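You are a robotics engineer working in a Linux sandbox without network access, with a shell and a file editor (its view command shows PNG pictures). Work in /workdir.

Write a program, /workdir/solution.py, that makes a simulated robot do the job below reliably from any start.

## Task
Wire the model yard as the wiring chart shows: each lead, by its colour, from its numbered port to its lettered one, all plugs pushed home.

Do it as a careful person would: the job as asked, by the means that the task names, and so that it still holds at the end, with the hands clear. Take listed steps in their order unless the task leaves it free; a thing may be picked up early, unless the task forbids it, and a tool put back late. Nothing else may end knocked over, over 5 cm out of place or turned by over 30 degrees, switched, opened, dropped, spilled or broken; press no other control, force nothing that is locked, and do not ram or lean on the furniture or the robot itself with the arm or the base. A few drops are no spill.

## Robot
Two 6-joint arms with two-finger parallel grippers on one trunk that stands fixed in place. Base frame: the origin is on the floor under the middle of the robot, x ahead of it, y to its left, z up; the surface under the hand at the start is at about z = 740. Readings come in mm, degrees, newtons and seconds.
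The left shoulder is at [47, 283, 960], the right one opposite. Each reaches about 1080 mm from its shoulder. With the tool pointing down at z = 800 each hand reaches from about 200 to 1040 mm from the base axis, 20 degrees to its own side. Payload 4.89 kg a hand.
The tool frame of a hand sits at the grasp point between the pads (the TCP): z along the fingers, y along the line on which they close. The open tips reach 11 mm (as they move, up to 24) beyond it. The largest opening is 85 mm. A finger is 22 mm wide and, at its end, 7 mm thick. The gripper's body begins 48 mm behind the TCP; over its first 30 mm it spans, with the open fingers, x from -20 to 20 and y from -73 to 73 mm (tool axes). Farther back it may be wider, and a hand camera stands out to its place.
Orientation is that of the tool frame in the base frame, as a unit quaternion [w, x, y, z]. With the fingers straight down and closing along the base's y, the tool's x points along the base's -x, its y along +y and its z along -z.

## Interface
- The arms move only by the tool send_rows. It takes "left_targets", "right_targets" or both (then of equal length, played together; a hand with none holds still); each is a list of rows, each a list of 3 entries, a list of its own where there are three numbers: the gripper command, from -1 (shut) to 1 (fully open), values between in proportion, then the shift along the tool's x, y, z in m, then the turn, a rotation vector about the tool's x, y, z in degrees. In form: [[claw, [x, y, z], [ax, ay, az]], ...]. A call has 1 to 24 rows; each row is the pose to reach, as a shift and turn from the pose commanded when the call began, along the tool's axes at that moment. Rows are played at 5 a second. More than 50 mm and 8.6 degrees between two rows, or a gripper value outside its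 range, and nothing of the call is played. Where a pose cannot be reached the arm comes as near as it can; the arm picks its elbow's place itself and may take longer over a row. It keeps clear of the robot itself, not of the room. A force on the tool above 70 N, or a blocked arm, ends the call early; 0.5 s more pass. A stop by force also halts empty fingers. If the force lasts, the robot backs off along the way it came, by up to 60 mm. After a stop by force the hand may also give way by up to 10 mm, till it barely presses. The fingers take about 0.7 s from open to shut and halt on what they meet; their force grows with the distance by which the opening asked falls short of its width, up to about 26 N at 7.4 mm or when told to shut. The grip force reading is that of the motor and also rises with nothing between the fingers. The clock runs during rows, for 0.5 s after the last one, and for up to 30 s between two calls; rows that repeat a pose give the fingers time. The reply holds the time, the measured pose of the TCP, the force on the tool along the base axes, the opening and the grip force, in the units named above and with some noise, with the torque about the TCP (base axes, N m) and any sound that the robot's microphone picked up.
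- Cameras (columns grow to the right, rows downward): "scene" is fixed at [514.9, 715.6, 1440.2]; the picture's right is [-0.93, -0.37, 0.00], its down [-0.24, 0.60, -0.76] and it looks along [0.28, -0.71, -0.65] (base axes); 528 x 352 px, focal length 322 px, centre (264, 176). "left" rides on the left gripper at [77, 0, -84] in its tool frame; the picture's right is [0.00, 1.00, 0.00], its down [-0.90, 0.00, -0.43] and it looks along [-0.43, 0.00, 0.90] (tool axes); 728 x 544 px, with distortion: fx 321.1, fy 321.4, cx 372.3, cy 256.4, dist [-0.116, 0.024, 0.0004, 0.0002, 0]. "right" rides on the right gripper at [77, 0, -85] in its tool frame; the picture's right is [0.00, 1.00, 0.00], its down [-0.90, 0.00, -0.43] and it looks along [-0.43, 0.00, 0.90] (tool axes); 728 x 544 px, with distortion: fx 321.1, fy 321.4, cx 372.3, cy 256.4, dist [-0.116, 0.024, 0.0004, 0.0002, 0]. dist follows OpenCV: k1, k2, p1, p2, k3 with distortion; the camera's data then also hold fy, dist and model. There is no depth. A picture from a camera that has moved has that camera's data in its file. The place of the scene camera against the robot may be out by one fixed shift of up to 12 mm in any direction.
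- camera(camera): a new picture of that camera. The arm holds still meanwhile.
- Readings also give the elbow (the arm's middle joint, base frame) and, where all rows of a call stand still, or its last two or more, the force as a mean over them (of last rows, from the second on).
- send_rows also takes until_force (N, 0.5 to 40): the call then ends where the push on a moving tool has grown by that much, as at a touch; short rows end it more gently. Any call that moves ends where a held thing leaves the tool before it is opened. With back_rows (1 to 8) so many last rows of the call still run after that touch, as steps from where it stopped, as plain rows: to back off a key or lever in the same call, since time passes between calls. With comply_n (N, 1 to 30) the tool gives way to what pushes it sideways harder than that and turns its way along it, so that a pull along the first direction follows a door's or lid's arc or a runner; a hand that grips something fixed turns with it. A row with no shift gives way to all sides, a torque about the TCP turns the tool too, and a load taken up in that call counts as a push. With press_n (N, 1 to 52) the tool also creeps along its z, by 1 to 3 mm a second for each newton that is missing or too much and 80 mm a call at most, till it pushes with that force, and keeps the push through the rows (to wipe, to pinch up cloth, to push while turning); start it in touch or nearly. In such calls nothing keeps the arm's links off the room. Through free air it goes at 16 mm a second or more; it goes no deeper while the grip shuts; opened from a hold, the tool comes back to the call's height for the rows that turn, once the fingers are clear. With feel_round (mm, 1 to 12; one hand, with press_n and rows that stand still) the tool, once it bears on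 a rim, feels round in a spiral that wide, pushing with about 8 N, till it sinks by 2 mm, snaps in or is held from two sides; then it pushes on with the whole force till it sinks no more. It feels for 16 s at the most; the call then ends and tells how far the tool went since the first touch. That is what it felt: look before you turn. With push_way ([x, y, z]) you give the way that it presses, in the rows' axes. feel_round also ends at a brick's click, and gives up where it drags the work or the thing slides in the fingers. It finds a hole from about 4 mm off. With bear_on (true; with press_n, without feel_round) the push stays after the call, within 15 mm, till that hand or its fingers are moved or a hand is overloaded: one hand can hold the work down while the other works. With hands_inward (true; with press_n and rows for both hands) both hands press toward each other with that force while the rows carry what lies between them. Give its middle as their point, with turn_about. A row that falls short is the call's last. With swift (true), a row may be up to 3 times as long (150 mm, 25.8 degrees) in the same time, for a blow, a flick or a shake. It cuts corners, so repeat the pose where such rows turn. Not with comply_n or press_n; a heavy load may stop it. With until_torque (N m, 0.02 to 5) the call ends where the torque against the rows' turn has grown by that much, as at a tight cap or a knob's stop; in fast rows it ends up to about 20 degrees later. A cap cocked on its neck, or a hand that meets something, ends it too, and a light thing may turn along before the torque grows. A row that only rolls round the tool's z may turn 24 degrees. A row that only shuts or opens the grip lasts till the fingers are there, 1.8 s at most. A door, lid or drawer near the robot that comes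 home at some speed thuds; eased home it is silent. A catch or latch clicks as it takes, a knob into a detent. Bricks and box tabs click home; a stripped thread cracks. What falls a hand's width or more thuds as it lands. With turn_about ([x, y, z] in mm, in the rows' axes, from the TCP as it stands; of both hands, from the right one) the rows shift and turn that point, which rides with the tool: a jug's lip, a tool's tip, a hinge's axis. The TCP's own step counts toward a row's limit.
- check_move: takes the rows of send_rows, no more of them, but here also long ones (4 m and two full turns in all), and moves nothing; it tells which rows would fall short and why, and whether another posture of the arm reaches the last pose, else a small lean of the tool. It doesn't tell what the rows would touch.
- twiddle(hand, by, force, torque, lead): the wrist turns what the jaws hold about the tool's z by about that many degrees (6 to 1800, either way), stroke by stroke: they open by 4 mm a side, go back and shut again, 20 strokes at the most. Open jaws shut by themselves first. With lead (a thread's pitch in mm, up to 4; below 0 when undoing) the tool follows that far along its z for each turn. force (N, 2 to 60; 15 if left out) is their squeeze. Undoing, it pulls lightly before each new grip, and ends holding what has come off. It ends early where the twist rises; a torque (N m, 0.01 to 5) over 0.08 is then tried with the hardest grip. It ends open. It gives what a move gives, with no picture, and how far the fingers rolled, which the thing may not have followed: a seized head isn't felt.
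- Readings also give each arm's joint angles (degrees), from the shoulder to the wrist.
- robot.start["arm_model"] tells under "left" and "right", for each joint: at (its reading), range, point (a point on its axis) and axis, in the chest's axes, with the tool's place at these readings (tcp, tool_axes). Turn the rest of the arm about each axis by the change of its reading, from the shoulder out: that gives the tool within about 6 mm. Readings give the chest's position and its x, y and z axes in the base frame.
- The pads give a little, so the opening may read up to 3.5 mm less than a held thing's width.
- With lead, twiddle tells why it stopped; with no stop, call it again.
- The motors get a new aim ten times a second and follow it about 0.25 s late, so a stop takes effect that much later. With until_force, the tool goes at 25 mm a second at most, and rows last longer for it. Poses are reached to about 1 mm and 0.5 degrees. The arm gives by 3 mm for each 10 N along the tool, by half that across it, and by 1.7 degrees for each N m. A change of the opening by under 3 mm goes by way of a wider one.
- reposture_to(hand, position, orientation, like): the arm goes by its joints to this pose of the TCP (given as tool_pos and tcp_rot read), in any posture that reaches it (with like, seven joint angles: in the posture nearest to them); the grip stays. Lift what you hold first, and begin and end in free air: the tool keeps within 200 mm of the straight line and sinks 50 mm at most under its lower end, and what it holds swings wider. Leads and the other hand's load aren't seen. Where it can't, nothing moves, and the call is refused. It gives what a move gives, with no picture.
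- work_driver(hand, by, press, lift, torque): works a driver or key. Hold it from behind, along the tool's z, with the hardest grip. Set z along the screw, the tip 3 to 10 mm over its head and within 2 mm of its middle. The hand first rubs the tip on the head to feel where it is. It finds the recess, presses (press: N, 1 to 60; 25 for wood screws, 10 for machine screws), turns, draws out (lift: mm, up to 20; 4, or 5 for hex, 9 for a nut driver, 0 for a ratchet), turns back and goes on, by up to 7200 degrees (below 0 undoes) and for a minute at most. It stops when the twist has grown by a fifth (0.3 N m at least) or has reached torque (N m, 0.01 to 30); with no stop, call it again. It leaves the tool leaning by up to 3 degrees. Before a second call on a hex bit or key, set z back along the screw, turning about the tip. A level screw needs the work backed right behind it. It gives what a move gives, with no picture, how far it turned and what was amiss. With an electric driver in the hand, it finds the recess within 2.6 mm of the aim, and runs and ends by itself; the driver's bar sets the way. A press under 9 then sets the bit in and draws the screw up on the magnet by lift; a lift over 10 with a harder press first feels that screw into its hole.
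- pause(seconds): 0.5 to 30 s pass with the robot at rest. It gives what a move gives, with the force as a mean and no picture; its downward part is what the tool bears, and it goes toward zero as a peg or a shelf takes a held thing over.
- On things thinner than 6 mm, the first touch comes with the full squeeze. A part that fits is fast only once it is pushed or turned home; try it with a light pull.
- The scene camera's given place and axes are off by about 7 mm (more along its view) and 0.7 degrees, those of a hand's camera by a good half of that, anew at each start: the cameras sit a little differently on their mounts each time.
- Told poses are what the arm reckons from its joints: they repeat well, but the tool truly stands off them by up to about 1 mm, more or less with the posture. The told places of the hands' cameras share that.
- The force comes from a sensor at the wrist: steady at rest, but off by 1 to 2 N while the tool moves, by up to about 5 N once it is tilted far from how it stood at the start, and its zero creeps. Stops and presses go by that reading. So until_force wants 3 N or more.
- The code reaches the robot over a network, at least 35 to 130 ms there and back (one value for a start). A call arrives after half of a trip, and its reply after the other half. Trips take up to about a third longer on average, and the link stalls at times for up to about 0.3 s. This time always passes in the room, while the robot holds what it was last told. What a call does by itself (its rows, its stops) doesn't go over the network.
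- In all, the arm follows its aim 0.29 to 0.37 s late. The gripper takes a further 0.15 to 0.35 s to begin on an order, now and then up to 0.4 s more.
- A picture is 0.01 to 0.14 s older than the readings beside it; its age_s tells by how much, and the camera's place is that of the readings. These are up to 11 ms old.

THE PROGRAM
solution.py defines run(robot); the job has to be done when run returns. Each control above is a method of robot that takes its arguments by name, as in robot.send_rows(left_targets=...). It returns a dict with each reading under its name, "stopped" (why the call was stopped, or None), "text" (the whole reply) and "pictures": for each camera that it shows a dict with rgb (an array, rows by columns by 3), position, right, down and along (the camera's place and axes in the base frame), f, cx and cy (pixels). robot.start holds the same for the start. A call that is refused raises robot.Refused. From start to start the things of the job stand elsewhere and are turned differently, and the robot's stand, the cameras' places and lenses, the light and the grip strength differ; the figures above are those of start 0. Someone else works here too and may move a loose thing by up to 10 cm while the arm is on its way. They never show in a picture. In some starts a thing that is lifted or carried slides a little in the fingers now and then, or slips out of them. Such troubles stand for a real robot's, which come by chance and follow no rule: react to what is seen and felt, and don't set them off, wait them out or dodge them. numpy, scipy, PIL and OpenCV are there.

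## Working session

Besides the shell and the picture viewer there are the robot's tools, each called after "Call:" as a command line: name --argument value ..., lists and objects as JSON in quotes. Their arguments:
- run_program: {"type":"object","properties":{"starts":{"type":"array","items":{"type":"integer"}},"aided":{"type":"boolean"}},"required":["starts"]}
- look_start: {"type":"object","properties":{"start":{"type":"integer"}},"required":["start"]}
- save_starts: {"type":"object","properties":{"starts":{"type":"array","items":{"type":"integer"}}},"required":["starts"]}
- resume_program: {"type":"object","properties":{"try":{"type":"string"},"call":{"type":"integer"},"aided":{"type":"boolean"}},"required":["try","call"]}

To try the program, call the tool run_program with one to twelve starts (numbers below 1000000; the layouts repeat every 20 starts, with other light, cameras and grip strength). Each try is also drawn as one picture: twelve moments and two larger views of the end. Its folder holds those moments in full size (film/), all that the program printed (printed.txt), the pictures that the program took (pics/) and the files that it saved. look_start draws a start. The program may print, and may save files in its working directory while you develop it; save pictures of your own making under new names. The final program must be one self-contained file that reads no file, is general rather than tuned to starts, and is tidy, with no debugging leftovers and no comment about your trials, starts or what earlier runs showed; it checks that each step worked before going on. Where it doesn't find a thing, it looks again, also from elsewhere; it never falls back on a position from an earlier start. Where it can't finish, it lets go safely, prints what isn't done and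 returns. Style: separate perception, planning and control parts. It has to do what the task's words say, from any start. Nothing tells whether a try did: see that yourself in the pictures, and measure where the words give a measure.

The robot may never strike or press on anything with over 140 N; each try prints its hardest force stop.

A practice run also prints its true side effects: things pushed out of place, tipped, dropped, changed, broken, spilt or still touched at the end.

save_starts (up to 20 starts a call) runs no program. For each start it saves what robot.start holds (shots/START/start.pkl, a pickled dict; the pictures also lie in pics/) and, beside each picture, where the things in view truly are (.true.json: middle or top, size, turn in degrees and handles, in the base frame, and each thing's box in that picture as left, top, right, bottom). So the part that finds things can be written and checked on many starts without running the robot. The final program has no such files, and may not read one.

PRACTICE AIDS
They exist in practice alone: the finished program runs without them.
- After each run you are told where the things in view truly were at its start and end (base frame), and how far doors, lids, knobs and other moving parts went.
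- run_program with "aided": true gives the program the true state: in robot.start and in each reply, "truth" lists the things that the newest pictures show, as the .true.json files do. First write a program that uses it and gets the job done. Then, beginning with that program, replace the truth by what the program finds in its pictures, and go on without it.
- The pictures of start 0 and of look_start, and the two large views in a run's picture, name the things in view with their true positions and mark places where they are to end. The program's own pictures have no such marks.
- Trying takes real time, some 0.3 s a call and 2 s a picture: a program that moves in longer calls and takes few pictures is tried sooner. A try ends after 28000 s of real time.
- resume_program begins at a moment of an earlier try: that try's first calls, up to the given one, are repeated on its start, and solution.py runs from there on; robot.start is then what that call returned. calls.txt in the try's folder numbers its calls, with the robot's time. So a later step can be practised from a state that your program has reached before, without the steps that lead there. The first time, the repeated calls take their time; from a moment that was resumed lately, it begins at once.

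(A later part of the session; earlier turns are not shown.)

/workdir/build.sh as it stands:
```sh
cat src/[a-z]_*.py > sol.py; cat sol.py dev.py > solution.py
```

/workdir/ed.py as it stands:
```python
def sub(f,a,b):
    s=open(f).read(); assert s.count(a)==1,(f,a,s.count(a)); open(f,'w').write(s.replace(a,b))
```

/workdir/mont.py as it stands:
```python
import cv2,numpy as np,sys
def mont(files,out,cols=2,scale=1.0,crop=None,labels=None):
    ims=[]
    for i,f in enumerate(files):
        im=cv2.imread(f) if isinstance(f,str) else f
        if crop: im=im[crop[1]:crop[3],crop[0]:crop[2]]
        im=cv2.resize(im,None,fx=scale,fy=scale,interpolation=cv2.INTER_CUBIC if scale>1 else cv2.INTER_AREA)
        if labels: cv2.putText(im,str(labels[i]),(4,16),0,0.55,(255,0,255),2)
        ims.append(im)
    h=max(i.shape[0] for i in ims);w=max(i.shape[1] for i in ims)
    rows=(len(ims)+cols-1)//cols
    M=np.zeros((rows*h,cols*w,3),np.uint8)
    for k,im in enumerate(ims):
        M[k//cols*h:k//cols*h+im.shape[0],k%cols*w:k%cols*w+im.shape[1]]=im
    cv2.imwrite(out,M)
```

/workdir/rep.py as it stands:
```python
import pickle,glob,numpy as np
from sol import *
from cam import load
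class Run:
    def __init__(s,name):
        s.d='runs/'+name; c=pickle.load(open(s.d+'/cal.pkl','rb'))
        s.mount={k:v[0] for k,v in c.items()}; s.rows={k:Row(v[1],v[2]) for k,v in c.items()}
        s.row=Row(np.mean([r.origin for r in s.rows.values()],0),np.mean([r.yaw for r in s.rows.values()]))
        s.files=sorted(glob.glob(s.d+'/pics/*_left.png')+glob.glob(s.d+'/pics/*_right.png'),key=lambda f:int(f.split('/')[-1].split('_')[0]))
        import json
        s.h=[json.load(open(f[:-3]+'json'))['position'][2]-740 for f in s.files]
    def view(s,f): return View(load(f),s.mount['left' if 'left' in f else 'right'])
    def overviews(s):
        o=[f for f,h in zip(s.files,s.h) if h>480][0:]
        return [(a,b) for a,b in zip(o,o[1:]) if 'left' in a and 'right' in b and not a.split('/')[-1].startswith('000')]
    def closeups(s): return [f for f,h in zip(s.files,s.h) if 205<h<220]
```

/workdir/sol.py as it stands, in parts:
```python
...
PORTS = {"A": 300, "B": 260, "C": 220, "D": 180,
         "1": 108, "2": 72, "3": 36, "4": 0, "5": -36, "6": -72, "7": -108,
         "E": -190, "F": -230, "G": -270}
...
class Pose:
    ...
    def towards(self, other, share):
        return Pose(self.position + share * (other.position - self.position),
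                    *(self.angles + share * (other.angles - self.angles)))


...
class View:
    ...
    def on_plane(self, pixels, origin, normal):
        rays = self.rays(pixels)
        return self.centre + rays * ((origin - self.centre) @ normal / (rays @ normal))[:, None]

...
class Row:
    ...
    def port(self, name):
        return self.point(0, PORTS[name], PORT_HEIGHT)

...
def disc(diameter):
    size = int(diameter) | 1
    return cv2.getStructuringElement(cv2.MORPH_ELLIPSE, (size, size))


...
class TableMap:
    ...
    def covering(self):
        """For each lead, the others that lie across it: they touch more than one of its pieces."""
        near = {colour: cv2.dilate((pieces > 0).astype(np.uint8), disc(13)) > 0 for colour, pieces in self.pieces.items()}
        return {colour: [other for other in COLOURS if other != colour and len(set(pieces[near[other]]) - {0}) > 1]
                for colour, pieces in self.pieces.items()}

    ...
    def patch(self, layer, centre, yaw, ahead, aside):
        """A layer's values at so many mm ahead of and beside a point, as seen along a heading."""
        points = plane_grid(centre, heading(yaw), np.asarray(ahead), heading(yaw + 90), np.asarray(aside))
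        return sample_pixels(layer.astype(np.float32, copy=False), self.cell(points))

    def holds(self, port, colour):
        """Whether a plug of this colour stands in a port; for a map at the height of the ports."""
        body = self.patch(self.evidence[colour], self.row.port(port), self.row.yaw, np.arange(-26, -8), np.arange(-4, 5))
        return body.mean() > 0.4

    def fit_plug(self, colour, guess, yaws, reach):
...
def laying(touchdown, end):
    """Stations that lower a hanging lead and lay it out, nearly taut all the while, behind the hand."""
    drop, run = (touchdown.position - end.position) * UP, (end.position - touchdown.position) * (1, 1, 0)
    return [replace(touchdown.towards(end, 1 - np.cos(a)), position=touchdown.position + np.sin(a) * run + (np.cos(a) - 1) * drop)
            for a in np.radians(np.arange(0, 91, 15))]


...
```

```bash
cd /workdir && sed -n 920,1412p sol.py
```

```text
        """Whether the arm on the side of a lead's ports reaches that end of a lane."""
        workspace = self.workspaces["left" if sum(PORTS[port] for port in self.wiring[colour]) > 0 else "right"]
        end = max(ends, key=lambda point: workspace.sign * self.row.along(point))
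        return workspace.reaches(plug_grip(end, self.row.yaw + 90 * workspace.sign))

    def cord_holds(self, colour):
        """Ways to take a lead by its cord: the cost, the grip, the end that will dangle, what holds the other end."""
        places = [place for place in clear_cord(self.table, colour) if not self.memory.failed_at(colour, place[0])]
        if not places:
            return
        sockets, middle = [self.row.port(port) for port in self.sockets(colour)], self.points[colour].mean(0)
        for plug in self.plugs[colour]:
            behind = [(point, yaw) for point, yaw in places if 45 < distance(point, plug.centre) < 170
                      and abs(wrap(bearing(plug.centre - point) - plug.yaw)) < 50]
            if behind:
                point, yaw = min(behind, key=lambda place: abs(distance(place[0], plug.centre) - 65))
                others = [other.centre for other in self.plugs[colour] if other is not plug]
                yield 2.0, point, yaw, plug.centre, [*sockets, *others, middle][0]
        anchor = [*sockets, self.on_table(0, self.row.along(middle))][0]
        point, yaw = max(places, key=lambda place: distance(place[0], anchor))
        yield 4.0, point, yaw, point + 150 * unit((point - anchor) * (1, 1, 0)), anchor

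    def freeing(self, colour):
        """The step that takes a lead by its cord and lays a plug down where the fingers can get at it."""
        room, options = self.room_for(colour), []
        for (cost, point, yaw, tip, anchor), out, along in product(self.cord_holds(colour),
                                                                   range(250, 441, 25), range(-350, 351, 25)):
            landing, length = self.on_table(out, along), distance(point, tip)
            span = distance(landing, anchor)
            strained = self.sockets(colour) and np.hypot(span, length + 60) > LEAD_LENGTH - 30 - length
            if length + 130 < span < 390 and not strained:
                yaw += 180 * (heading(yaw) @ (tip - point) > 0)
                inward = bearing(anchor - landing)
                head = landing + (length + 10) * heading(inward)
                cost += (1.5 * self.memory.moves[colour] + np.interp(room([landing, head]), (25, 70), (2, 0)).sum()
                         + abs(wrap(inward - yaw)) / 200 + distance(point, head) / 500 + length / 200)
                options.append((cost, point, yaw, landing, head, inward, length))
        for option, flip in product(sorted(options, key=lambda option: option[0]), (0, 180)):
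            cost, point, yaw, landing, head, inward, length = option
            height = self.row.table + FINGER_REACH + length + PLUG_LENGTH / 2
            lay = laying(Pose(np.r_[landing[:2], height], wrap(inward + flip)),
                         cord_grip(np.r_[head[:2], self.row.table + 12], wrap(inward + flip)))
            peel = [np.r_[point[:2], height + HEADROOM]]
            step = self.with_arm(colour, None, cord_grip(point, yaw + flip), peel, lay, None, cost)
            if step and abs(step.grip.yaw - step.arrival.yaw) <= 180:
                return step
        return None


# ======================================================================================
# Control
# ======================================================================================

class Setback(Exception):
    """A step didn't go as planned."""


class Arm:
    """One arm with its gripper and camera."""
    ROWS_PER_CALL, ROWS_PER_SECOND, TURN_PER_ROW = 24, 5, 8.0
    FULL_OPENING = 85.0

    def __init__(self, robot, side):
        self.robot, self.side = robot, side
        self.sign = 1 if side == "left" else -1
        self.workspace = Workspace(robot.start, side)
        self.reply = robot.start
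        self.opening = self.FULL_OPENING
        self.mount = np.zeros(6)
        self.row = None
        self.sounds = []
        self.aim = Pose(self.position)
        self.aim = self.measured()

    def reading(self, name):
        return np.asarray(self.reply[f"{self.side}_{name}"], float)

    @property
    def position(self):
        return self.reading("tool_pos")

    @property
    def width(self):
        return float(self.reading("width"))

    def measured(self):
        rotation = Rotation.from_quat(np.roll(self.reading("tcp_rot"), -1)).as_matrix() @ np.diag([-1.0, 1.0, -1.0])
        yaw, roll, tilt = Rotation.from_matrix(rotation).as_euler("ZXY", degrees=True)
        return Pose(self.position, self.aim.yaw + wrap(yaw - self.aim.yaw), -tilt, roll)

    def mirrored(self, step):
        """A step of the left arm as this arm takes it."""
        return step * (1, self.sign, 1)

    def look(self):
        return View(self.robot.camera(camera=self.side)["pictures"][self.side], self.mount)

    def take(self, reply):
        self.reply = reply
        for line in reply["text"].splitlines():
            if line.startswith("heard:"):
                self.sounds += line.replace(",", " ").split()[1:]

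    def play(self, poses, **options):
        """Plays poses as rows. Returns why they were stopped, or None."""
        claw = float(np.clip(2 * self.opening / self.FULL_OPENING - 1, -1, 1))
        for k in range(0, len(poses), self.ROWS_PER_CALL):
            chunk, start = poses[k:k + self.ROWS_PER_CALL], self.aim
            axes = start.rotation.T
            rows = [[claw, (axes @ (pose.position - start.position) / 1000).tolist(),
                     Rotation.from_matrix(axes @ pose.rotation).as_rotvec(degrees=True).tolist()] for pose in chunk]
            try:
                self.take(self.robot.send_rows(**{f"{self.side}_targets": rows}, **options))
            except self.robot.Refused as refusal:
                raise Setback(f"a move of the {self.side} arm was refused: {refusal}") from refusal
            self.aim = chunk[-1]
            stop = self.reply["stopped"]
            if stop:
                passed = [a.towards(b, s) for a, b in zip([start] + chunk, chunk) for s in np.linspace(0, 1, 21)]
                on_line = min(passed, key=lambda pose: np.linalg.norm(pose.position - self.position))
                self.aim = on_line if "on the row's line" in stop else self.measured()
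                return stop
        return None

    def path(self, stations, speed):
        """Rows that lead through the stations, starting and ending gently."""
        stations = [self.aim, *stations]
        ends = np.cumsum([0] + [max(np.linalg.norm(b.position - a.position) * self.ROWS_PER_SECOND / speed,
                                    np.abs(b.angles - a.angles).sum() / self.TURN_PER_ROW, 1e-3)
                                for a, b in zip(stations, stations[1:])])
        steps = np.ones(int(ends[-1]) + (2 if ends[-1] > 1 else 1))
        steps[[0, -1]] = 0.5
        poses = []
        for place in np.interp(np.cumsum(steps) / steps.sum() * ends[-1], ends, np.arange(len(stations))):
            k = min(int(place), len(stations) - 2)
            poses.append(stations[k].towards(stations[k + 1], place - k))
        return poses

    def move(self, *stations, speed=230.0, rest=0):
        """Goes through the stations; rest adds so many rows at a standstill."""
        stop = self.play(self.path(stations, speed) + [stations[-1]] * rest)
        if stop or np.linalg.norm(self.position - self.aim.position) > 12:
            self.settle()
            raise Setback(f"the {self.side} arm didn't get through: {stop or 'it fell short'}")

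    def settle(self):
        """Lets the arm come to rest in free air and reckons from where it stands."""
        self.take(self.robot.pause(seconds=0.5))
        self.aim = self.measured()

    def place(self, *stations, speed=230.0):
        """Like move, but ends right on the last station, which must be in free air."""
        self.move(*stations, speed=speed, rest=2)
        goal, reached = stations[-1], self.measured()
        if np.linalg.norm(reached.position - goal.position) > 0.7 or np.abs(reached.angles - goal.angles).max() > 0.6:
            self.settle()
            self.move(goal, speed=60, rest=1)

    def feel(self, *stations, force, speed=25.0):
        """Goes through the stations until the push has grown by the force. Returns whether it did."""
        return self.play(self.path(stations, speed), until_force=force) is not None

    def grip(self, opening):
        self.opening = opening
        self.play([self.aim] * 3)


class Hand(Arm):
    """What an arm does with plugs and cords."""
    PLUG_OPENING, CORD_OPENING = 26.0, 18.0
    droop = 0.0    # how much lower than planned the held plug sits in the fingers

    def over(self, pose, height):
        return pose.at_height(self.row.table + height)

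    def holds_something(self):
        return self.opening == 0 and self.width > 0.7

    def holds_plug(self):
        """Whether the fingers are as far apart as a plug's faces or edges, so that nothing else is caught."""
        return abs(self.width - PLUG_WIDTH) < 1.5 or abs(self.width - np.sqrt(2) * PLUG_WIDTH) < 0.8

    def go_home(self, along=270.0, sidestep=np.zeros(3)):
        """Rises, opens and goes to where the camera overlooks this side of the table."""
        if self.aim.position[2] < self.row.table + 120:
            self.move(self.over(self.aim, 130))
        home = Pose(self.row.point(280, self.sign * along, 460) + self.mirrored(sidestep), self.row.yaw)
        if self.opening < self.FULL_OPENING or np.linalg.norm(home.position - self.aim.position) > 5:
            self.opening = self.FULL_OPENING
            self.move(home, rest=1)

    def look_at_ports(self, sidestep):
        self.move(Pose(self.row.point(10, self.sign * 150, 200) + self.mirrored(sidestep), self.row.yaw), rest=2)
        return TableMap([self.look()], self.row, outs=(0, 150), alongs=(-340, 340), height=PORT_HEIGHT + 3)

    def look_closely(self, grip, filled):
        self.move(self.workspace.nearest(close_look(grip)), rest=2)
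        return TableMap.round_point(self.look(), self.row, filled, grip.position)

    def pick_plug(self, expected, planned, filled):
        self.opening = self.PLUG_OPENING
        table = self.look_closely(planned, filled)
        plug = min(table.plugs(expected.colour), key=lambda p: distance(p.centre, expected.centre), default=None)
        if plug is None or distance(plug.centre, expected.centre) > 20 or abs(wrap(plug.yaw - expected.yaw)) > 25:
            raise Setback(f"the {expected.colour} plug is not where it was")
        if not plug_is_clear(table, plug):
            raise Setback(f"the {plug.colour} plug is hemmed in")
        grip = self.workspace.eased(plug_grip(plug.centre, planned.yaw + wrap(plug.yaw - planned.yaw)))
        self.place(grip.shifted(50 * UP), grip.shifted(16 * UP))
        if self.feel(grip.shifted(5.5 * UP), force=8):
            raise Setback(f"the fingers met something beside the {plug.colour} plug")
        # A twisted cord can tip its plug up: slipping lightly down its sides lays it flat.
        self.grip(PLUG_WIDTH - 1.5)
        self.feel(grip.shifted(-UP), force=15, speed=10)
        self.grip(0)
        self.droop = self.position[2] - grip.position[2]
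        if not self.holds_plug():
            raise Setback(f"the fingers closed to {self.width} mm on the {plug.colour} plug")

    def pick_cord(self, colour, planned, filled):
        self.opening = self.CORD_OPENING
        table = self.look_closely(planned, filled)
        place = min(clear_cord(table, colour), key=lambda p: distance(p[0], planned.position), default=None)
        if place is None or distance(place[0], planned.position) > 20:
            raise Setback(f"the {colour} cord can't be taken where it was")
        grip = self.workspace.eased(cord_grip(place[0], planned.yaw + wrap(2 * (place[1] - planned.yaw)) / 2))
        self.place(grip.shifted(40 * UP), grip.shifted(8 * UP))
        self.feel(grip.shifted(-4 * UP), force=4, speed=10)
        self.move(self.aim.at_height(self.position[2] + 0.7))
        self.grip(0)
        if not self.holds_something() or self.width > 5.5:
            raise Setback(f"the fingers closed to {self.width} mm on the {colour} cord")

    def carry(self, step):
        """Lifts what is held and brings it over to where it is to be laid, lets it swing out and lays it."""
        self.move(*step.lift, speed=140)
        if not self.holds_something():
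            raise Setback(f"the {step.colour} lead hasn't come along")
        self.move(step.arrival, speed=150, rest=6 if step.lay[1:] else 0)
        self.move(*step.lay, speed=140)

    def push_home(self, port):
        """Brings the held plug down to a port and pushes it in until it snaps."""
        inward = self.row.inward
        seat = seat_grip(self.row, port).shifted(self.droop * UP)
        ready = seat.shifted(-16 * inward)
        self.place(port_approach(self.row, port), ready.shifted(15 * UP), ready, speed=120)
        for rise in (0, 3, -3, 6, -6, 9):
            if rise:
                self.place(ready.at_height(self.aim.position[2]), ready.shifted(rise * UP), speed=40)
            if not self.holds_plug():
                raise Setback(f"the plug for port {port} has slipped")
            snaps = self.sounds.count("snap")
            for depth in (6, 12):
                blocked = self.feel(seat.shifted(depth * inward + rise * UP), force=20, speed=15)
                if self.sounds.count("snap") > snaps:
                    return
                if blocked:
                    break
        self.move(self.aim.shifted(-25 * inward), speed=40)
        raise Setback(f"the plug doesn't go into port {port}")

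    def take_seated(self, port):
        """Takes hold of the plug in a port."""
        seat = seat_grip(self.row, port)
        self.opening = self.PLUG_OPENING - 2
        self.place(self.over(seat, CARRY_HEIGHT + 10), seat.shifted(18 * UP))
        if self.feel(seat, force=8):
            raise Setback(f"the fingers met something beside port {port}")
        self.grip(0)

    def press_again(self, port):
        """Makes sure that the plug in a port is right home. Returns whether there is one."""
        self.take_seated(port)
        found = self.width > PLUG_WIDTH - 2
        if found:
            self.feel(self.aim.shifted(12 * self.row.inward), force=14, speed=15)
        self.let_go()
        return found

    def unplug(self, port):
        self.take_seated(port)
        if self.width > PLUG_WIDTH and not self.holds_plug():
            self.let_go()
            raise Setback(f"the fingers caught more than the plug in port {port}")
        self.move(self.aim.shifted(-STANDOFF * self.row.inward), speed=40)

    def set_down(self):
        """Lowers what is held until it, or the fingertips, meet the table."""
        self.feel(self.over(self.aim, FINGER_REACH + 4), force=5)

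    def let_go(self):
        self.grip(min(self.width + 12, self.PLUG_OPENING - 2))
        self.move(self.aim.shifted(60 * UP - 10 * heading(self.aim.yaw)), speed=120)

    def back_out(self, step):
        """After a setback: puts down what is still held, and lets go."""
        try:
            if self.holds_something() and self.position[2] > self.row.table + 40:
                self.move(*step.way_out(self.position), speed=140)
                self.set_down()
        finally:
            self.grip(self.PLUG_OPENING)
# ======================================================================================
# The job
# ======================================================================================

# Views of the ports that calibrate the left hand's camera; the right hand takes their mirror images.
# Each is (place along the row, distance, yaw, lean, roll). The last one faces the labels.
CALIBRATION_VIEWS = ((130, 300, 0, 15, 0), (130, 250, -40, 28, 0), (160, 230, 0, 30, 20),
                     (150, 250, 35, 28, 0), (100, 230, 0, 30, -20), (60, 250, 0, 42, 0))
CAMERA_PLACE, CAMERA_SIGHT = np.array([77.0, 0.0, -84.0]), unit([-0.35, 0.0, 0.94])

# How far a viewpoint is moved (ahead, to the hand's own side, up) each time that a look has to be repeated.
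SIDESTEPS = np.array([(0, 0, 0), (30, -45, 10), (-35, 45, 25), (-20, -20, 45)], float)


class Job:
    MOST_STEPS = 60

    def __init__(self, robot):
        self.hands = {side: Hand(robot, side) for side in ("left", "right")}
        self.row = None
        self.wiring = None
        self.memory = Memory()

    # -- looking

    def survey(self, sidestep):
        """Finds the ports, calibrates both cameras on them and reads the chart."""
        for hand in self.hands.values():
            hand.move(Pose(np.array([500.0, hand.sign * 240, 1000]) + hand.mirrored(sidestep), 0, 15), rest=1)
        self.row = find_row([hand.look() for hand in self.hands.values()])
        if self.row is None:
            raise Setback("the ports can't be found")
        left, right = self.hands.values()
        left.row = right.row = self.row
        right.go_home(400)
        labels = self.calibrate_camera(left, sidestep)
        left.go_home(400)
        labels.update(self.calibrate_camera(right, sidestep))
        self.row = Row((left.row.origin + right.row.origin) / 2, (left.row.yaw + right.row.yaw) / 2)
        right.move(Pose(self.row.point(130, -30, 280) + right.mirrored(sidestep), self.row.yaw, 80), rest=1)
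        self.wiring = read_chart(right.look(), right.row, labels)
        right.go_home()
        if self.wiring is None:
            raise Setback("the chart can't be read")

    def calibrate_camera(self, hand, sidestep):
        """Returns the labels of the ports on the hand's own side."""
        pictures = []
        for along, reach, yaw, lean, roll in CALIBRATION_VIEWS:
            pose = Pose(self.row.point(0, hand.sign * along, 30) + hand.mirrored(sidestep) / 2,
                        self.row.yaw + hand.sign * yaw, lean, hand.sign * roll)
            hand.move(pose.shifted(-pose.rotation @ (CAMERA_PLACE + reach * CAMERA_SIGHT)), rest=2)
            pictures.append(hand.look().picture)
        mount, row, misfit = calibrate(pictures, self.row)
        if misfit > 0.9:
            raise Setback(f"the {hand.side} camera doesn't see the ports well")
        hand.mount, hand.row = mount, row
        return {name: port_label(View(pictures[-1], mount), row, name)
                for name, along in PORTS.items() if hand.sign * along >= 0}

    def overview(self, sidestep):
        self.withdraw(sidestep)
        return TableMap([hand.look() for hand in self.hands.values()], self.row, self.memory.filled)

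    def inspect(self):
        """Looks at the ports from close by and forgets the plugs that are no longer in them."""
        self.withdraw()
        for hand in self.hands.values():
            doubtful = {port: colour for port, colour in self.memory.filled.items() if hand.sign * (PORTS[port] + 1) > 0}
            for sidestep in SIDESTEPS[:3]:
                if doubtful:
                    table = hand.look_at_ports(sidestep)
                    doubtful = {port: colour for port, colour in doubtful.items() if not table.holds(port, colour)}
            for port, colour in doubtful.items():
                print(f"the {colour} plug has come out of port {port}")
                del self.memory.filled[port]
            hand.sounds.clear()
            hand.go_home()

    # -- working

    def withdraw(self, sidestep=SIDESTEPS[0]):
        """Sends the hands home, first the one that has gone farthest to the other's side."""
        for hand in sorted(self.hands.values(), key=lambda hand: hand.sign * self.row.along(hand.position)):
            hand.go_home(sidestep=sidestep)

    def make_room(self, side, poses):
        """Takes the other hand out of the way of one that is to go through these poses."""
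        other = self.hands["right" if side == "left" else "left"]
        farthest = max((other.sign * self.row.along(pose.position) for pose in poses), default=-np.inf)
        if farthest > -70:
            other.go_home(min(farthest + 360, 480 if other.side == "right" else 620))

    def carry_out(self, step):
        hand, memory = self.hands[step.side], self.memory
        try:
            self.make_room(step.side, step.stations)
            if step.source:
                hand.unplug(step.source)
                del memory.filled[step.source]
            elif step.plug:
                hand.pick_plug(step.plug, step.grip, memory.filled)
            else:
                hand.pick_cord(step.colour, step.grip, memory.filled)
            hand.carry(step)
            if step.port:
                hand.push_home(step.port)
                memory.filled[step.port] = step.colour
                memory.moves[step.colour] = 0
                memory.landings[step.colour].append(step.lay[0].position)
            else:
                hand.set_down()
                memory.moves[step.colour] += 1
            hand.let_go()
        except Setback as setback:
            print(setback)
            memory.failures.append((step.colour, step.grip.position))
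            if step.port not in memory.filled:
                hand.back_out(step)

    def press_all(self):
        """Presses each plug once more, since a tug at its lead may have loosened it unheard and unseen."""
        for side, hand in self.hands.items():
            ports = [port for port in PORTS if side == max(
                self.hands, key=lambda name: self.hands[name].workspace.slack(seat_grip(self.row, port)))]
            self.make_room(side, [seat_grip(self.row, port) for port in ports])
            for port in ports:
                try:
                    if not hand.press_again(port):
                        print(f"port {port} is empty")
                        del self.memory.filled[port]
                except Setback as setback:
                    print(setback)
                    hand.let_go()
            hand.go_home()

    def undone(self):
        return [f"{colour} in port {port}" for colour, ports in self.wiring.items()
                for port in ports if port not in self.memory.filled]

    def heard_pop(self):
        """Whether a plug was heard to leave its port since the last inspection."""
        return any("pop" in hand.sounds for hand in self.hands.values())

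    def wire(self):
        """Works step by step, choosing each from a fresh look, until an inspection finds every plug home."""
        workspaces = {side: hand.workspace for side, hand in self.hands.items()}
        misses = 0
        for _ in range(self.MOST_STEPS):
            with reported():
                if not self.undone() or self.heard_pop():
                    self.inspect()
                if not self.undone():
                    self.press_all()
                if self.heard_pop():
                    continue
                if not self.undone() or misses == 2 * len(SIDESTEPS):
                    return
                table = self.overview(SIDESTEPS[misses % len(SIDESTEPS)])
                step = Planner(table, self.wiring, workspaces, self.memory).next_step()
                if step:
                    misses = 0
                    self.carry_out(step)
                else:
                    misses += 1
                    self.memory.failures.clear()


@contextmanager
def reported():
    """Prints a setback and goes on."""
    try:
        yield
    except Setback as setback:
        print(setback)


def run(robot):
    job = Job(robot)
    for sidestep in SIDESTEPS:
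        if job.wiring is None:
            with reported():
                job.survey(sidestep)
    if job.wiring is None:
        print("not done: no lead is wired")
        return
    job.wire()
    with reported():
        job.withdraw()
    print("not done: " + ", ".join(job.undone()) if job.undone() else "all leads are wired")
```

```bash
cd /workdir && cat > lint.py <<'EOF'
import ast, sys, re, collections
src = open(sys.argv[1]).read()
tree = ast.parse(src)
names = collections.Counter(re.findall(r"[A-Za-z_][A-Za-z_0-9]*", src))
defs = []
for node in ast.walk(tree):
    if isinstance(node, (ast.FunctionDef, ast.ClassDef)):
        defs.append((node.name, node.lineno))
    elif isinstance(node, (ast.Import, ast.ImportFrom)):
        for a in node.names: defs.append((a.asname or a.name, node.lineno))
    elif isinstance(node, ast.Name) and isinstance(node.ctx, ast.Store):
        defs.append((node.id, node.lineno))
    elif isinstance(node, ast.Attribute) and isinstance(node.ctx, ast.Store):
        defs.append((node.attr, node.lineno))
for n, l in defs:
    if names[n] < 2 and not n.startswith("_"): print("unused", n, l)
# locals that are never read, arguments never read
for fn in ast.walk(tree):
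    if isinstance(fn, ast.FunctionDef):
        loads = {n.id for n in ast.walk(fn) if isinstance(n, ast.Name) and isinstance(n.ctx, ast.Load)}
        stores = {n.id for n in ast.walk(fn) if isinstance(n, ast.Name) and isinstance(n.ctx, ast.Store)}
        args = {a.arg for a in fn.args.args}
        for n in (stores | args) - loads - {"_", "self", "cls"}: print("never read", fn.name, n, fn.lineno)
# attributes stored never loaded
st = {n.attr for n in ast.walk(tree) if isinstance(n, ast.Attribute) and isinstance(n.ctx, ast.Store)}
ld = {n.attr for n in ast.walk(tree) if isinstance(n, ast.Attribute) and isinstance(n.ctx, ast.Load)}
print("attrs never read", st - ld)
import builtins
allst = {n for n, _ in defs} | set(dir(builtins)) | {a.arg for f in ast.walk(tree) if isinstance(f, (ast.FunctionDef, ast.Lambda)) for a in f.args.args + ([f.args.vararg] if f.args.vararg else []) + ([f.args.kwarg] if f.args.kwarg else []) + f.args.kwonlyargs} | {h.name for h in ast.walk(tree) if isinstance(h, ast.ExceptHandler)}
print("undefined", {n.id for n in ast.walk(tree) if isinstance(n, ast.Name) and isinstance(n.ctx, ast.Load)} - allst)
for i, line in enumerate(src.splitlines(), 1):
    if len(line) > 120: print("long", i, len(line))
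    if line != line.rstrip(): print("trailing", i)
EOF
python lint.py sol.py; for f in src/*.py; do echo $f; tail -c 60 $f | od -c | tail -3 | head -2; done; python --version
```

```text
unused on_plane 132
attrs never read set()
undefined set()
long 485 122
long 530 121
long 650 130
long 1291 121
src/a_common.py
0000040   r   .   a   n   g   l   e   s       -       s   e   l   f   .
0000060   a   n   g   l   e   s   )   )   )  \n  \n  \n
src/b_camera.py
0000040   l   u   m   n   s   ,       c   o   l   u   m   n   _   a   x
0000060   i   s   )   [   N   o   n   e   ]  \n  \n  \n
src/c_ports.py
0000040   [   6   :   9   ]   ,       v   a   l   u   e   s   [   9   ]
0000060   )   ,       m   i   s   f   i   t  \n  \n  \n
src/d_chart.py
0000040   t   e   r   s   )   )   )  \n                   r   e   t   u
0000060   r   n       w   i   r   i   n   g  \n  \n  \n
src/e_leads.py
0000040   l   u   g   )  \n                                   r   e   t
0000060   u   r   n       p   l   u   g   s  \n  \n  \n
src/h_plan.py
0000040       s   t   e   p  \n                                   r   e
0000060   t   u   r   n       N   o   n   e  \n  \n  \n
src/m_control.py
0000040   s   e   l   f   .   p   l   a   y   (   [   s   e   l   f   .
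0000060   a   i   m   ]       *       3   )  \n  \n  \n
src/n_skills.py
0000040   e   l   f   .   g   r   i   p   (   s   e   l   f   .   P   L
0000060   U   G   _   O   P   E   N   I   N   G   )  \n
src/p_job.py
0000040   e   l   s   e       "   a   l   l       l   e   a   d   s    
0000060   a   r   e       w   i   r   e   d   "   )  \n
Python 3.13.15
```

```bash
cd /workdir && cat ed.py && grep -n "on_plane" *.py src/*.py | head && cat dev.py && cat x2.py && cat ends.py
```

```text
def sub(f,a,b):
    s=open(f).read(); assert s.count(a)==1,(f,a,s.count(a)); open(f,'w').write(s.replace(a,b))
sol.py:132:    def on_plane(self, pixels, origin, normal):
solution.py:132:    def on_plane(self, pixels, origin, normal):
src/b_camera.py:37:    def on_plane(self, pixels, origin, normal):


# ---- development hooks ----
import pickle as _pickle
_LOG=open('log.txt','w')
def log(*a): print(*a,file=_LOG,flush=True)
_N=[0]
_BGR={'red':(0,0,255),'orange':(0,130,255),'yellow':(0,230,230),'green':(0,200,0),'blue':(255,80,0),'purple':(220,0,160),'white':(255,255,255)}
def _draw(m,plugs=(),marks=()):
    a=np.clip(m.image*140,0,255).astype('u1')[...,::-1].copy()
    for p in plugs:
        h,l=heading(p.yaw),heading(p.yaw+90)
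        q=m.cell(np.array([p.centre+h*u+l*v for u,v in[(-16,-9),(14,-9),(26,0),(14,9),(-16,9)]]))
        cv2.polylines(a,[np.round(q*16).astype('i4')],True,(255,255,0) if plug_is_clear(m,p) else (0,0,0),1,cv2.LINE_AA,4)
    for pt,yaw in marks:
        q=m.cell(np.array([pt+heading(yaw+90)*15,pt-heading(yaw+90)*15]))
        cv2.polylines(a,[np.round(q*16).astype('i4')],False,(255,0,255),3,cv2.LINE_AA,4)
    return a[:,::-1].copy()
_ns=Planner.next_step
def _next(self):
    s=_ns(self);_N[0]+=1;r=self.row
    def oa(p): return f'({r.out(p):.0f},{r.along(p):.0f})'
    if s is None: d='None';marks=[]
    else:
        d=f'{s.side[0].upper()} {s.colour} {"plug" if s.plug else "CORD"} {oa(s.grip.position)} y{s.grip.yaw:.0f} c{s.cost:.1f} -> '+(f'{oa(s.lay[0].position)} ' if s.lay[1:] else '')+(s.port or oa(s.lay[-1].position))+(f' from {s.source}' if s.source else '')+(f' b{s.plug.burial:.2f}' if s.plug and s.plug.burial else '')
        marks=[(p.position,p.yaw) for p in (s.grip,s.lay[0],s.lay[-1])]
    log('STEP',_N[0],d)
    im=_draw(self.table,[p for v in self.plugs.values() for p in v],marks)
    cv2.putText(im,f'{_N[0]} {d}',(10,595),0,1.0,(255,255,255),2);cv2.imwrite(f'map{_N[0]:02d}.jpg',im)
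    return s
Planner.next_step=_next
_take=Arm.take
def _t(self,reply):
    _take(self,reply);h=self.side;self.robot_calls=getattr(self,'robot_calls',0)
    _C[0]+=1
    heard=[l for l in reply['text'].splitlines() if l.startswith('heard')]
    if reply['stopped'] or heard or self.opening==0: log('  ',_C[0],h,reply['t'],reply[h+'_tool_pos'],'F',reply[h+'_ft_force'],'w',reply[h+'_width'],'TOUCH' if 'as was asked' in (reply['stopped'] or '') else reply['stopped'],heard)
Arm.take=_t
_C=[0]
_look=Arm.look
def _l(self):
    _C[0]+=1;return _look(self)
Arm.look=_l
_sv=Job.survey
def _s(self,*a):
    _sv(self,*a)
    _pickle.dump({s:(h.mount,h.row.origin,h.row.yaw) for s,h in self.hands.items()},open('cal.pkl','wb'))
    log(self.wiring,[(h.mount.round(1),h.row.origin.round(1),round(h.row.yaw,2)) for h in self.hands.values()])
Job.survey=_s
_cal=calibrate
def calibrate(*a):
    r=_cal(*a);log('misfit',round(r[2],2));return r
_si=Setback.__init__
def _i(self,*a): _si(self,*a);log('SETBACK',*a)
Setback.__init__=_i
_run=run
def run(robot):
    import traceback
    try: _run(robot)
    except Exception: log(traceback.format_exc());print(traceback.format_exc()[-600:])

import random as _random
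_carry=Hand.carry
_K=[0,None]
def _c(self,step):
    if _K[1] is None:
        _random.seed(int(self.robot.start['left_tool_pos'][0]*10)); _K[1]=dict(zip(_random.sample(range(1,17),4),(0.2,0.45,0.65,0.85)))
    _K[0]+=1
    if _K[0] not in _K[1]: return _carry(self,step)
    rows=self.path(step.stations,140); k=max(2,int(len(rows)*_K[1][_K[0]]))
    self.play(rows[:k]); log('LET GO at',self.position)
    self.grip(30); self.grip(0); self.settle()
    raise Setback('test: let go')
Hand.carry=_c
"""last close views of the right-hand ports, and how deep each final press went"""
import sys,glob,re
from mont import mont
from rep import *
ims=[];labs=[]
for d in sorted(sum((glob.glob(f'runs/{n}_start*') for n in sys.argv[1:]),[])):
    im=cv2.imread(d+'/film.png'); ims.append(im[730:860,930:1200]); labs.append(d[5:])
mont(ims,'v/a.png',4,1.5,labels=labs)
```

```bash
cd /workdir && cp -r src old/src_lift4 && python - <<'EOF'
from ed import sub
sub('src/b_camera.py','''    def on_plane(self, pixels, origin, normal):
        rays = self.rays(pixels)
        return self.centre + rays * ((origin - self.centre) @ normal / (rays @ normal))[:, None]

''','')
sub('src/e_leads.py','''        near = {colour: cv2.dilate((pieces > 0).astype(np.uint8), disc(13)) > 0 for colour, pieces in self.pieces.items()}
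''','''        near = {colour: cv2.dilate((pieces > 0).astype(np.uint8), disc(13)) > 0
                for colour, pieces in self.pieces.items()}
''')
sub('src/e_leads.py','''        body = self.patch(self.evidence[colour], self.row.port(port), self.row.yaw, np.arange(-26, -8), np.arange(-4, 5))
        return body.mean() > 0.4
''','''        ahead, aside = np.arange(-26, -8), np.arange(-4, 5)
        return self.patch(self.evidence[colour], self.row.port(port), self.row.yaw, ahead, aside).mean() > 0.4
''')
sub('src/h_plan.py','''    return [replace(touchdown.towards(end, 1 - np.cos(a)), position=touchdown.position + np.sin(a) * run + (np.cos(a) - 1) * drop)
''','''    return [replace(touchdown.towards(end, 1 - np.cos(a)),
                    position=touchdown.position + np.sin(a) * run + (np.cos(a) - 1) * drop)
''')
sub('src/p_job.py','''            doubtful = {port: colour for port, colour in self.memory.filled.items() if hand.sign * (PORTS[port] + 1) > 0}
''','''            doubtful = {port: colour for port, colour in self.memory.filled.items()
                        if hand.sign * (PORTS[port] + 1) > 0}
''')
open('src/n_skills.py','a').write('\n\n')
EOF
sh build.sh; python lint.py sol.py; grep -n "rays" sol.py dev.py
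```

```text
unused rays 126
attrs never read set()
undefined set()
sol.py:126:    def rays(self, pixels):
```

```bash
cd /workdir && python - <<'EOF'
from ed import sub
sub('src/b_camera.py','''    def rays(self, pixels):
        flat = np.asarray(pixels, float).reshape(-1, 1, 2)
        criteria = (cv2.TERM_CRITERIA_COUNT, 20, 0)
        xy = cv2.undistortPointsIter(flat, self.matrix, self.dist, None, None, criteria).reshape(-1, 2)
        return np.c_[xy, np.ones(len(xy))] @ self.axes.T

''','')
EOF
sh build.sh; python lint.py sol.py; python -c "import sol" && cat sol.py dev.py x2.py > solution.py; ls runs | tail
```

```text
attrs never read set()
undefined set()
013_start151
013_start153
013_start157
013_start158
014_start162
014_start163
014_start167
014_start170
014_start172
014_start179
```

Call:
run_program --starts '[162,178,171,160]' --aided true

```text
start 162: the program ran to its end; ended at 1251 s after 653 calls; force stops 0; side effects: none; picture: runs/015_start162/film.png
truly, at the start (base frame, mm): red lead middle [670.0, -159.0, 744.0]; red plug middle [798.0, -171.0, 747.0], turned -106.0 degrees; red plug middle [781.0, -222.0, 747.0], turned -108.0 degrees; blue lead middle [655.0, 170.0, 743.0]; blue plug middle [760.0, 243.0, 747.0], turned -67.0 degrees; blue plug middle [781.0, 193.0, 747.0], turned -67.0 degrees; yellow lead middle [761.0, -417.0, 743.0]; yellow plug middle [886.0, -447.0, 747.0], turned -116.0 degrees; yellow plug middle [862.0, -496.0, 747.0], turned -116.0 degrees; green lead middle [666.0, 61.0, 743.0]; green plug middle [792.0, 46.0, 747.0], turned -120.0 degrees; green plug middle [776.0, -7.0, 747.0], turned -110.0 degrees; white lead middle [727.0, -261.0, 743.0]; white plug middle [858.0,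 -237.0, 747.0], turned -104.0 degrees; white plug middle [845.0, -289.0, 747.0], turned -104.0 degrees; purple lead middle [743.0, 79.0, 743.0]
truly, at the end (base frame, mm): red lead middle [756.0, 90.0, 756.0]; red plug middle [876.0, 160.0, 774.0], turned -90.0 degrees; red plug middle [876.0, 8.0, 774.0], turned -90.0 degrees; blue lead middle [766.0, 84.0, 752.0]; blue plug middle [876.0, 200.0, 774.0], turned -90.0 degrees; blue plug middle [876.0, -28.0, 774.0], turned -90.0 degrees; yellow lead middle [757.0, 2.0, 752.0]; yellow plug middle [876.0, 80.0, 774.0], turned -90.0 degrees; yellow plug middle [876.0, -64.0, 774.0], turned -90.0 degrees; green lead middle [815.0, 35.0, 756.0]; green plug middle [876.0, 120.0, 774.0], turned 166.0 degrees; green plug middle [876.0, -100.0, 774.0], turned 78.0 degrees; white lead middle [763.0, -249.0, 753.0]; white plug middle [876.0, -136.0, 774.0], turned -90.0 degrees; white plug middle [876.0, -330.0, 774.0], turned -90.0 degrees; purple lead middle [757.0, -243.0, 754.0]
test: let go
test: let go
test: let go
test: let go
the orange plug is not where it was
all leads are wired

start 178: the program ran to its end; ended at 1254 s after 669 calls; force stops 0; side effects: none; picture: runs/015_start178/film.png
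truly, at the start (base frame, mm): red lead middle [558.0, -95.0, 743.0]; red plug middle [654.0, -10.0, 747.0], turned -61.0 degrees; red plug middle [680.0, -57.0, 747.0], turned -62.0 degrees; blue lead middle [596.0, 425.0, 743.0]; blue plug middle [725.0, 413.0, 747.0], turned -111.0 degrees; blue plug middle [705.0, 362.0, 747.0], turned -111.0 degrees; yellow lead middle [511.0, -266.0, 743.0]; yellow plug middle [637.0, -239.0, 747.0], turned -90.0 degrees; yellow plug middle [637.0, -293.0, 747.0], turned -90.0 degrees; green lead middle [608.0, 151.0, 743.0]; green plug middle [734.0, 179.0, 747.0], turned -93.0 degrees; green plug middle [733.0, 125.0, 747.0], turned -92.0 degrees; white lead middle [625.0, -111.0, 743.0]; white plug middle [744.0, -62.0, 747.0], turned -79.0 degrees; white plug middle [754.0, -116.0, 747.0], turned -79.0 degrees; purple lead middle [511.0, 230.0, 743.0]
truly, at the end (base frame, mm): red lead middle [659.0, 238.0, 750.0]; red plug middle [776.0, 310.0, 774.0], turned -90.0 degrees; red plug middle [776.0, 158.0, 774.0], turned -90.0 degrees; blue lead middle [667.0, 230.0, 766.0]; blue plug middle [776.0, 122.0, 774.0], turned 90.0 degrees; blue plug middle [776.0, 350.0, 774.0], turned -81.0 degrees; yellow lead middle [657.0, 156.0, 751.0]; yellow plug middle [776.0, 230.0, 774.0], turned -90.0 degrees; yellow plug middle [776.0, 86.0, 774.0], turned -90.0 degrees; green lead middle [685.0, 142.0, 753.0]; green plug middle [776.0, 50.0, 774.0], turned -90.0 degrees; green plug middle [776.0, 270.0, 774.0], turned -90.0 degrees; white lead middle [663.0, -80.0, 750.0]; white plug middle [776.0, 14.0, 774.0], turned -90.0 degrees; white plug middle [776.0, -180.0, 774.0], turned -90.0 degrees; purple lead middle [655.0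, -86.0, 754.0]
test: let go
test: let go
test: let go
test: let go
all leads are wired

start 171: the program ran to its end; ended at 1431 s after 757 calls; force stops 0; side effects: none; picture: runs/015_start171/film.png
truly, at the start (base frame, mm): red lead middle [618.0, -110.0, 743.0]; red plug middle [742.0, -137.0, 747.0], turned -110.0 degrees; red plug middle [722.0, -185.0, 747.0], turned -116.0 degrees; blue lead middle [677.0, 318.0, 743.0]; blue plug middle [800.0, 354.0, 747.0], turned -86.0 degrees; blue plug middle [804.0, 300.0, 747.0], turned -86.0 degrees; yellow lead middle [680.0, -316.0, 743.0]; yellow plug middle [799.0, -366.0, 747.0], turned -125.0 degrees; yellow plug middle [767.0, -410.0, 747.0], turned -124.0 degrees; green lead middle [668.0, 83.0, 743.0]; green plug middle [797.0, 79.0, 747.0], turned -104.0 degrees; green plug middle [784.0, 27.0, 747.0], turned -104.0 degrees; white lead middle [617.0, -284.0, 744.0]; white plug middle [735.0, -241.0, 747.0], turned -86.0 degrees; white plug middle [748.0, -296.0, 747.0], turned -85.0 degrees; purple lead middle [629.0, 194.0, 743.0]
truly, at the end (base frame, mm): red lead middle [707.0, 128.0, 754.0]; red plug middle [826.0, 210.0, 774.0], turned -90.0 degrees; red plug middle [826.0, 58.0, 774.0], turned -90.0 degrees; blue lead middle [716.0, 134.0, 753.0]; blue plug middle [826.0, 250.0, 774.0], turned -90.0 degrees; blue plug middle [826.0, 22.0, 773.0], turned -90.0 degrees; yellow lead middle [595.0, -85.0, 755.0]; yellow plug middle [671.0, -179.0, 747.0], turned 170.0 degrees; yellow plug middle [663.0, -195.0, 747.0], turned -166.0 degrees; green lead middle [714.0, 58.0, 752.0]; green plug middle [826.0, 170.0, 774.0], turned -90.0 degrees; green plug middle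 [826.0, -50.0, 774.0], turned -90.0 degrees; white lead middle [712.0, -179.0, 754.0]; white plug middle [826.0, -86.0, 774.0], turned -90.0 degrees; white plug middle [826.0, -280.0, 774.0], turned -90.0 degrees; purple lead middle [707.0, -180.0, 752.0]
test: let go
test: let go
test: let go
the yellow plug is not where it was
the yellow plug is not where it was
the yellow cord can't be taken where it was
the yellow cord can't be taken where it was
test: let go
the yellow plug is not where it was
the yellow plug is not where it was
the yellow cord can't be taken where it was
the yellow plug is not where it was
the yellow plug is not where it was
the yellow plug is not where it was
the yellow cord can't be taken where it was
the yellow cord can't be taken where it was
the yellow cord can't be taken where it was
the yellow plug is not where it was
the yellow plug is not where it was
the yellow plug is not where it was
the yellow cord can't be taken where it was
the yellow cord can't be taken where it was
the yellow cord can't be taken where it was
the yellow plug is not where it was
the yellow plug is not where it was
the yellow plug is not where it was
the yellow cord can't be taken where it was
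the yellow cord can't be taken where it was
the yellow cord can't be taken where it was
the yellow plug is not where it was
the yellow plug is not where it was
the yellow plug is not where it was
the yellow cord can't be taken where it was
the yellow cord can't be taken where it was
the yellow cord can't be taken where it was
the yellow plug is not where it was
the yellow plug is not where it was
the yellow cord can't be taken where it was
the yellow cord can't be taken where it was
not done: yellow in port 3, yellow in port D

start 160: the program ran to its end; ended at 1323 s after 690 calls; force stops 0; side effects: none; picture: runs/015_start160/film.png
truly, at the start (base frame, mm): red lead middle [543.0, -116.0, 743.0]; red plug middle [662.0, -69.0, 747.0], turned -81.0 degrees; red plug middle [671.0, -123.0, 747.0], turned -81.0 degrees; blue lead middle [563.0, 377.0, 743.0]; blue plug middle [691.0, 380.0, 747.0], turned -101.0 degrees; blue plug middle [681.0, 327.0, 747.0], turned -101.0 degrees; yellow lead middle [587.0, -269.0, 744.0]; yellow plug middle [709.0, -310.0, 747.0], turned -121.0 degrees; yellow plug middle [681.0, -356.0, 747.0], turned -121.0 degrees; green lead middle [622.0, 173.0, 743.0]; green plug middle [747.0, 147.0, 747.0], turned -114.0 degrees; green plug middle [725.0, 97.0, 747.0], turned -114.0 degrees; white lead middle [576.0, -280.0, 744.0]; white plug middle [679.0, -200.0, 747.0], turned -69.0 degrees; white plug middle [699.0, -253.0, 747.0], turned -67.0 degrees; purple lead middle [626.0, 282.0, 743.0]
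truly, at the end (base frame, mm): red lead middle [658.0, 177.0, 752.0]; red plug middle [776.0, 260.0, 774.0], turned -90.0 degrees; red plug middle [776.0, 108.0, 774.0], turned -90.0 degrees; blue lead middle [666.0, 185.0, 752.0]; blue plug middle [776.0, 300.0, 774.0], turned -90.0 degrees; blue plug middle [776.0, 72.0, 774.0], turned -90.0 degrees; yellow lead middle [658.0, 105.0, 751.0]; yellow plug middle [776.0, 180.0, 774.0], turned -90.0 degrees; yellow plug middle [776.0, 36.0, 774.0], turned -90.0 degrees; green lead middle [664.0, 106.0, 755.0]; green plug middle [776.0, 0.0, 774.0], turned 90.0 degrees; green plug middle [776.0, 220.0, 774.0], turned 90.0 degrees; white lead middle [666.0, -112.0, 755.0]; white plug middle [776.0, -230.0, 774.0], turned -29.0 degrees; white plug middle [776.0, -36.0, 774.0], turned 90.0 degrees; purple lead middle [655.0, -145.0, 761.0]
test: let go
test: let go
test: let go
test: let go
all leads are wired
```

```bash
cd /workdir && grep -v '^  ' runs/015_start171/log.txt | cut -c1-150; cat mm.py; ls runs/015_start171 | head -80 | tr '\n' ' '; ls runs/015_start171/pics | wc -l
```

```text
misfit 0.22
misfit 0.12
{'red': ('1', 'B'), 'orange': ('7', 'G'), 'yellow': ('3', 'D'), 'green': ('4', 'C'), 'blue': ('2', 'A'), 'purple': ('6', 'E'), 'white': ('5', 'F')} [(
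STEP 1 L red plug (122,-132) y-24 c1.1 -> (425,215) (425,-209) b0.34
STEP 2 R white plug (96,-247) y6 c1.7 -> (350,185) (350,-239) b0.33
STEP 3 R orange plug (52,28) y2 c2.5 -> (320,-65) (320,359) b0.48
LET GO at [ 632.6 -116.7 1254.4]
SETBACK test: let go
STEP 4 L purple plug (93,207) y-4 c3.4 -> (290,215) (290,-209)
LET GO at [ 550.1 -194.7 1008.9]
SETBACK test: let go
STEP 5 L white plug (350,-237) y-88 c3.8 -> (365,245) (365,-179) b0.41
STEP 6 R white plug (362,231) y88 c5.5 -> (365,-245) (365,179) b0.49
STEP 7 L green plug (61,76) y-16 c0.7 -> (219,260) 4
STEP 8 L green plug (225,257) y104 c0.0 -> C
STEP 9 L blue plug (42,349) y4 c0.1 -> (287,313) 2
STEP 10 L blue plug (299,321) y122 c0.0 -> A
LET GO at [682.2 260.3 839.8]
SETBACK test: let go
STEP 11 L blue plug (149,318) y66 c0.0 -> A
STEP 12 L red plug (425,-208) y-88 c0.1 -> (307,323) 1
STEP 13 L red plug (310,340) y126 c0.0 -> B b0.34
STEP 14 L yellow plug (227,-57) y-60 c0.6 -> (290,326) 3
SETBACK the yellow plug is not where it was
STEP 15 L yellow plug (227,-57) y-60 c0.6 -> (265,301) 3
SETBACK the yellow plug is not where it was
STEP 16 R yellow CORD (258,-5) y128 c3.0 -> (300,-300) (282,-226)
SETBACK the yellow cord can't be taken where it was
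STEP 17 R yellow CORD (250,-18) y119 c3.0 -> (250,-325) (226,-267)
SETBACK the yellow cord can't be taken where it was
STEP 18 R purple plug (298,191) y88 c5.2 -> (235,-408) 6
STEP 19 R purple plug (232,-385) y-110 c0.0 -> E b0.28
LET GO at [ 606.  -439.   833.4]
SETBACK test: let go
STEP 20 R purple plug (228,-382) y-98 c0.0 -> E b0.29
STEP 21 R yellow plug (216,-74) y-58 c1.4 -> (440,-215) (440,209) b0.42
SETBACK the yellow plug is not where it was
STEP 22 R yellow plug (217,-75) y-56 c1.4 -> (440,-215) (440,209) b0.42
SETBACK the yellow plug is not where it was
STEP 23 R yellow CORD (242,-32) y118 c2.9 -> (275,-275) (258,-212)
SETBACK the yellow cord can't be taken where it was
STEP 24 R white plug (366,177) y92 c5.2 -> (215,-343) 5
STEP 25 R white plug (207,-352) y-100 c0.0 -> F
STEP 26 R orange plug (292,-135) y-14 c5.0 -> (314,-6) G
STEP 27 R orange plug (309,-5) y124 c0.0 -> 7
STEP 28 None
STEP 29 L yellow plug (231,-52) y-58 c0.5 -> (314,300) 3
SETBACK the yellow plug is not where it was
STEP 30 L yellow plug (217,-76) y-56 c0.5 -> (314,300) 3
SETBACK the yellow plug is not where it was
STEP 31 L yellow plug (217,-76) y-56 c0.5 -> (314,300) 3
SETBACK the yellow plug is not where it was
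STEP 32 R yellow CORD (248,-22) y118 c2.9 -> (325,-225) (296,-154)
SETBACK the yellow cord can't be taken where it was
STEP 33 R yellow CORD (241,-35) y119 c2.8 -> (300,-225) (283,-166)
SETBACK the yellow cord can't be taken where it was
STEP 34 R yellow CORD (255,-9) y121 c3.0 -> (325,-250) (293,-164)
SETBACK the yellow cord can't be taken where it was
STEP 35 None
STEP 36 R yellow plug (230,-54) y-58 c1.4 -> (425,-215) (425,209) b0.39
SETBACK the yellow plug is not where it was
STEP 37 L yellow plug (217,-74) y-58 c0.5 -> (314,300) 3
SETBACK the yellow plug is not where it was
STEP 38 L yellow plug (217,-74) y-56 c0.5 -> (314,300) 3
SETBACK the yellow plug is not where it was
STEP 39 R yellow CORD (247,-24) y118 c2.9 -> (325,-225) (296,-154)
SETBACK the yellow cord can't be taken where it was
STEP 40 R yellow CORD (255,-9) y122 c3.0 -> (325,-250) (293,-164)
SETBACK the yellow cord can't be taken where it was
STEP 41 R yellow CORD (239,-38) y120 c2.7 -> (300,-225) (284,-171)
SETBACK the yellow cord can't be taken where it was
STEP 42 None
STEP 43 L yellow plug (233,-49) y-60 c0.5 -> (314,300) 3
SETBACK the yellow plug is not where it was
STEP 44 L yellow plug (217,-75) y-56 c0.5 -> (314,300) 3
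SETBACK the yellow plug is not where it was
STEP 45 L yellow plug (218,-73) y-58 c0.5 -> (314,300) 3
SETBACK the yellow plug is not where it was
STEP 46 R yellow CORD (247,-24) y118 c2.9 -> (325,-225) (296,-155)
SETBACK the yellow cord can't be taken where it was
STEP 47 R yellow CORD (255,-10) y121 c3.0 -> (325,-250) (295,-164)
SETBACK the yellow cord can't be taken where it was
STEP 48 R yellow CORD (264,2) y130 c3.1 -> (325,-250) (289,-150)
SETBACK the yellow cord can't be taken where it was
STEP 49 None
STEP 50 L yellow plug (230,-53) y-60 c0.5 -> (314,300) 3
SETBACK the yellow plug is not where it was
STEP 51 L yellow plug (216,-76) y-56 c0.5 -> (314,300) 3
SETBACK the yellow plug is not where it was
STEP 52 L yellow plug (216,-76) y-56 c0.5 -> (314,300) 3
SETBACK the yellow plug is not where it was
STEP 53 R yellow CORD (247,-24) y118 c2.9 -> (325,-225) (296,-155)
SETBACK the yellow cord can't be taken where it was
STEP 54 R yellow CORD (255,-8) y123 c3.0 -> (325,-250) (293,-163)
SETBACK the yellow cord can't be taken where it was
STEP 55 None
STEP 56 R yellow CORD (264,1) y-52 c5.1 -> (375,25) (217,1)
SETBACK the yellow cord can't be taken where it was
STEP 57 L yellow plug (216,-76) y-56 c0.5 -> (314,300) 3
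SETBACK the yellow plug is not where it was
STEP 58 L yellow plug (216,-76) y-56 c0.5 -> (314,300) 3
SETBACK the yellow plug is not where it was
STEP 59 R yellow CORD (248,-22) y119 c2.9 -> (325,-225) (296,-154)
SETBACK the yellow cord can't be taken where it was
STEP 60 R yellow CORD (241,-35) y119 c2.8 -> (325,-200) (297,-142)
SETBACK the yellow cord can't be taken where it was
import sys,glob
from mont import mont
n=sys.argv[1]; a,b=int(sys.argv[2]),int(sys.argv[3]); sc=float(sys.argv[4]) if len(sys.argv)>4 else 0.45
f=sorted(glob.glob(f'runs/{n}/map*.jpg'))[a-1:b]
mont(f,'v/a.png',max(1,int(1700/(1180*sc))),sc)
cal.pkl calls.txt film film.png log.txt map01.jpg map02.jpg map03.jpg map04.jpg map05.jpg map06.jpg map07.jpg map08.jpg map09.jpg map10.jpg map11.jpg map12.jpg map13.jpg map14.jpg map15.jpg map16.jpg map17.jpg map18.jpg map19.jpg map20.jpg map21.jpg map22.jpg map23.jpg map24.jpg map25.jpg map26.jpg map27.jpg map28.jpg map29.jpg map30.jpg map31.jpg map32.jpg map33.jpg map34.jpg map35.jpg map36.jpg map37.jpg map38.jpg map39.jpg map40.jpg map41.jpg map42.jpg map43.jpg map44.jpg map45.jpg map46.jpg map47.jpg map48.jpg map49.jpg map50.jpg map51.jpg map52.jpg map53.jpg map54.jpg map55.jpg map56.jpg map57.jpg map58.jpg map59.jpg map60.jpg pics printed.txt solution.py 386
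```

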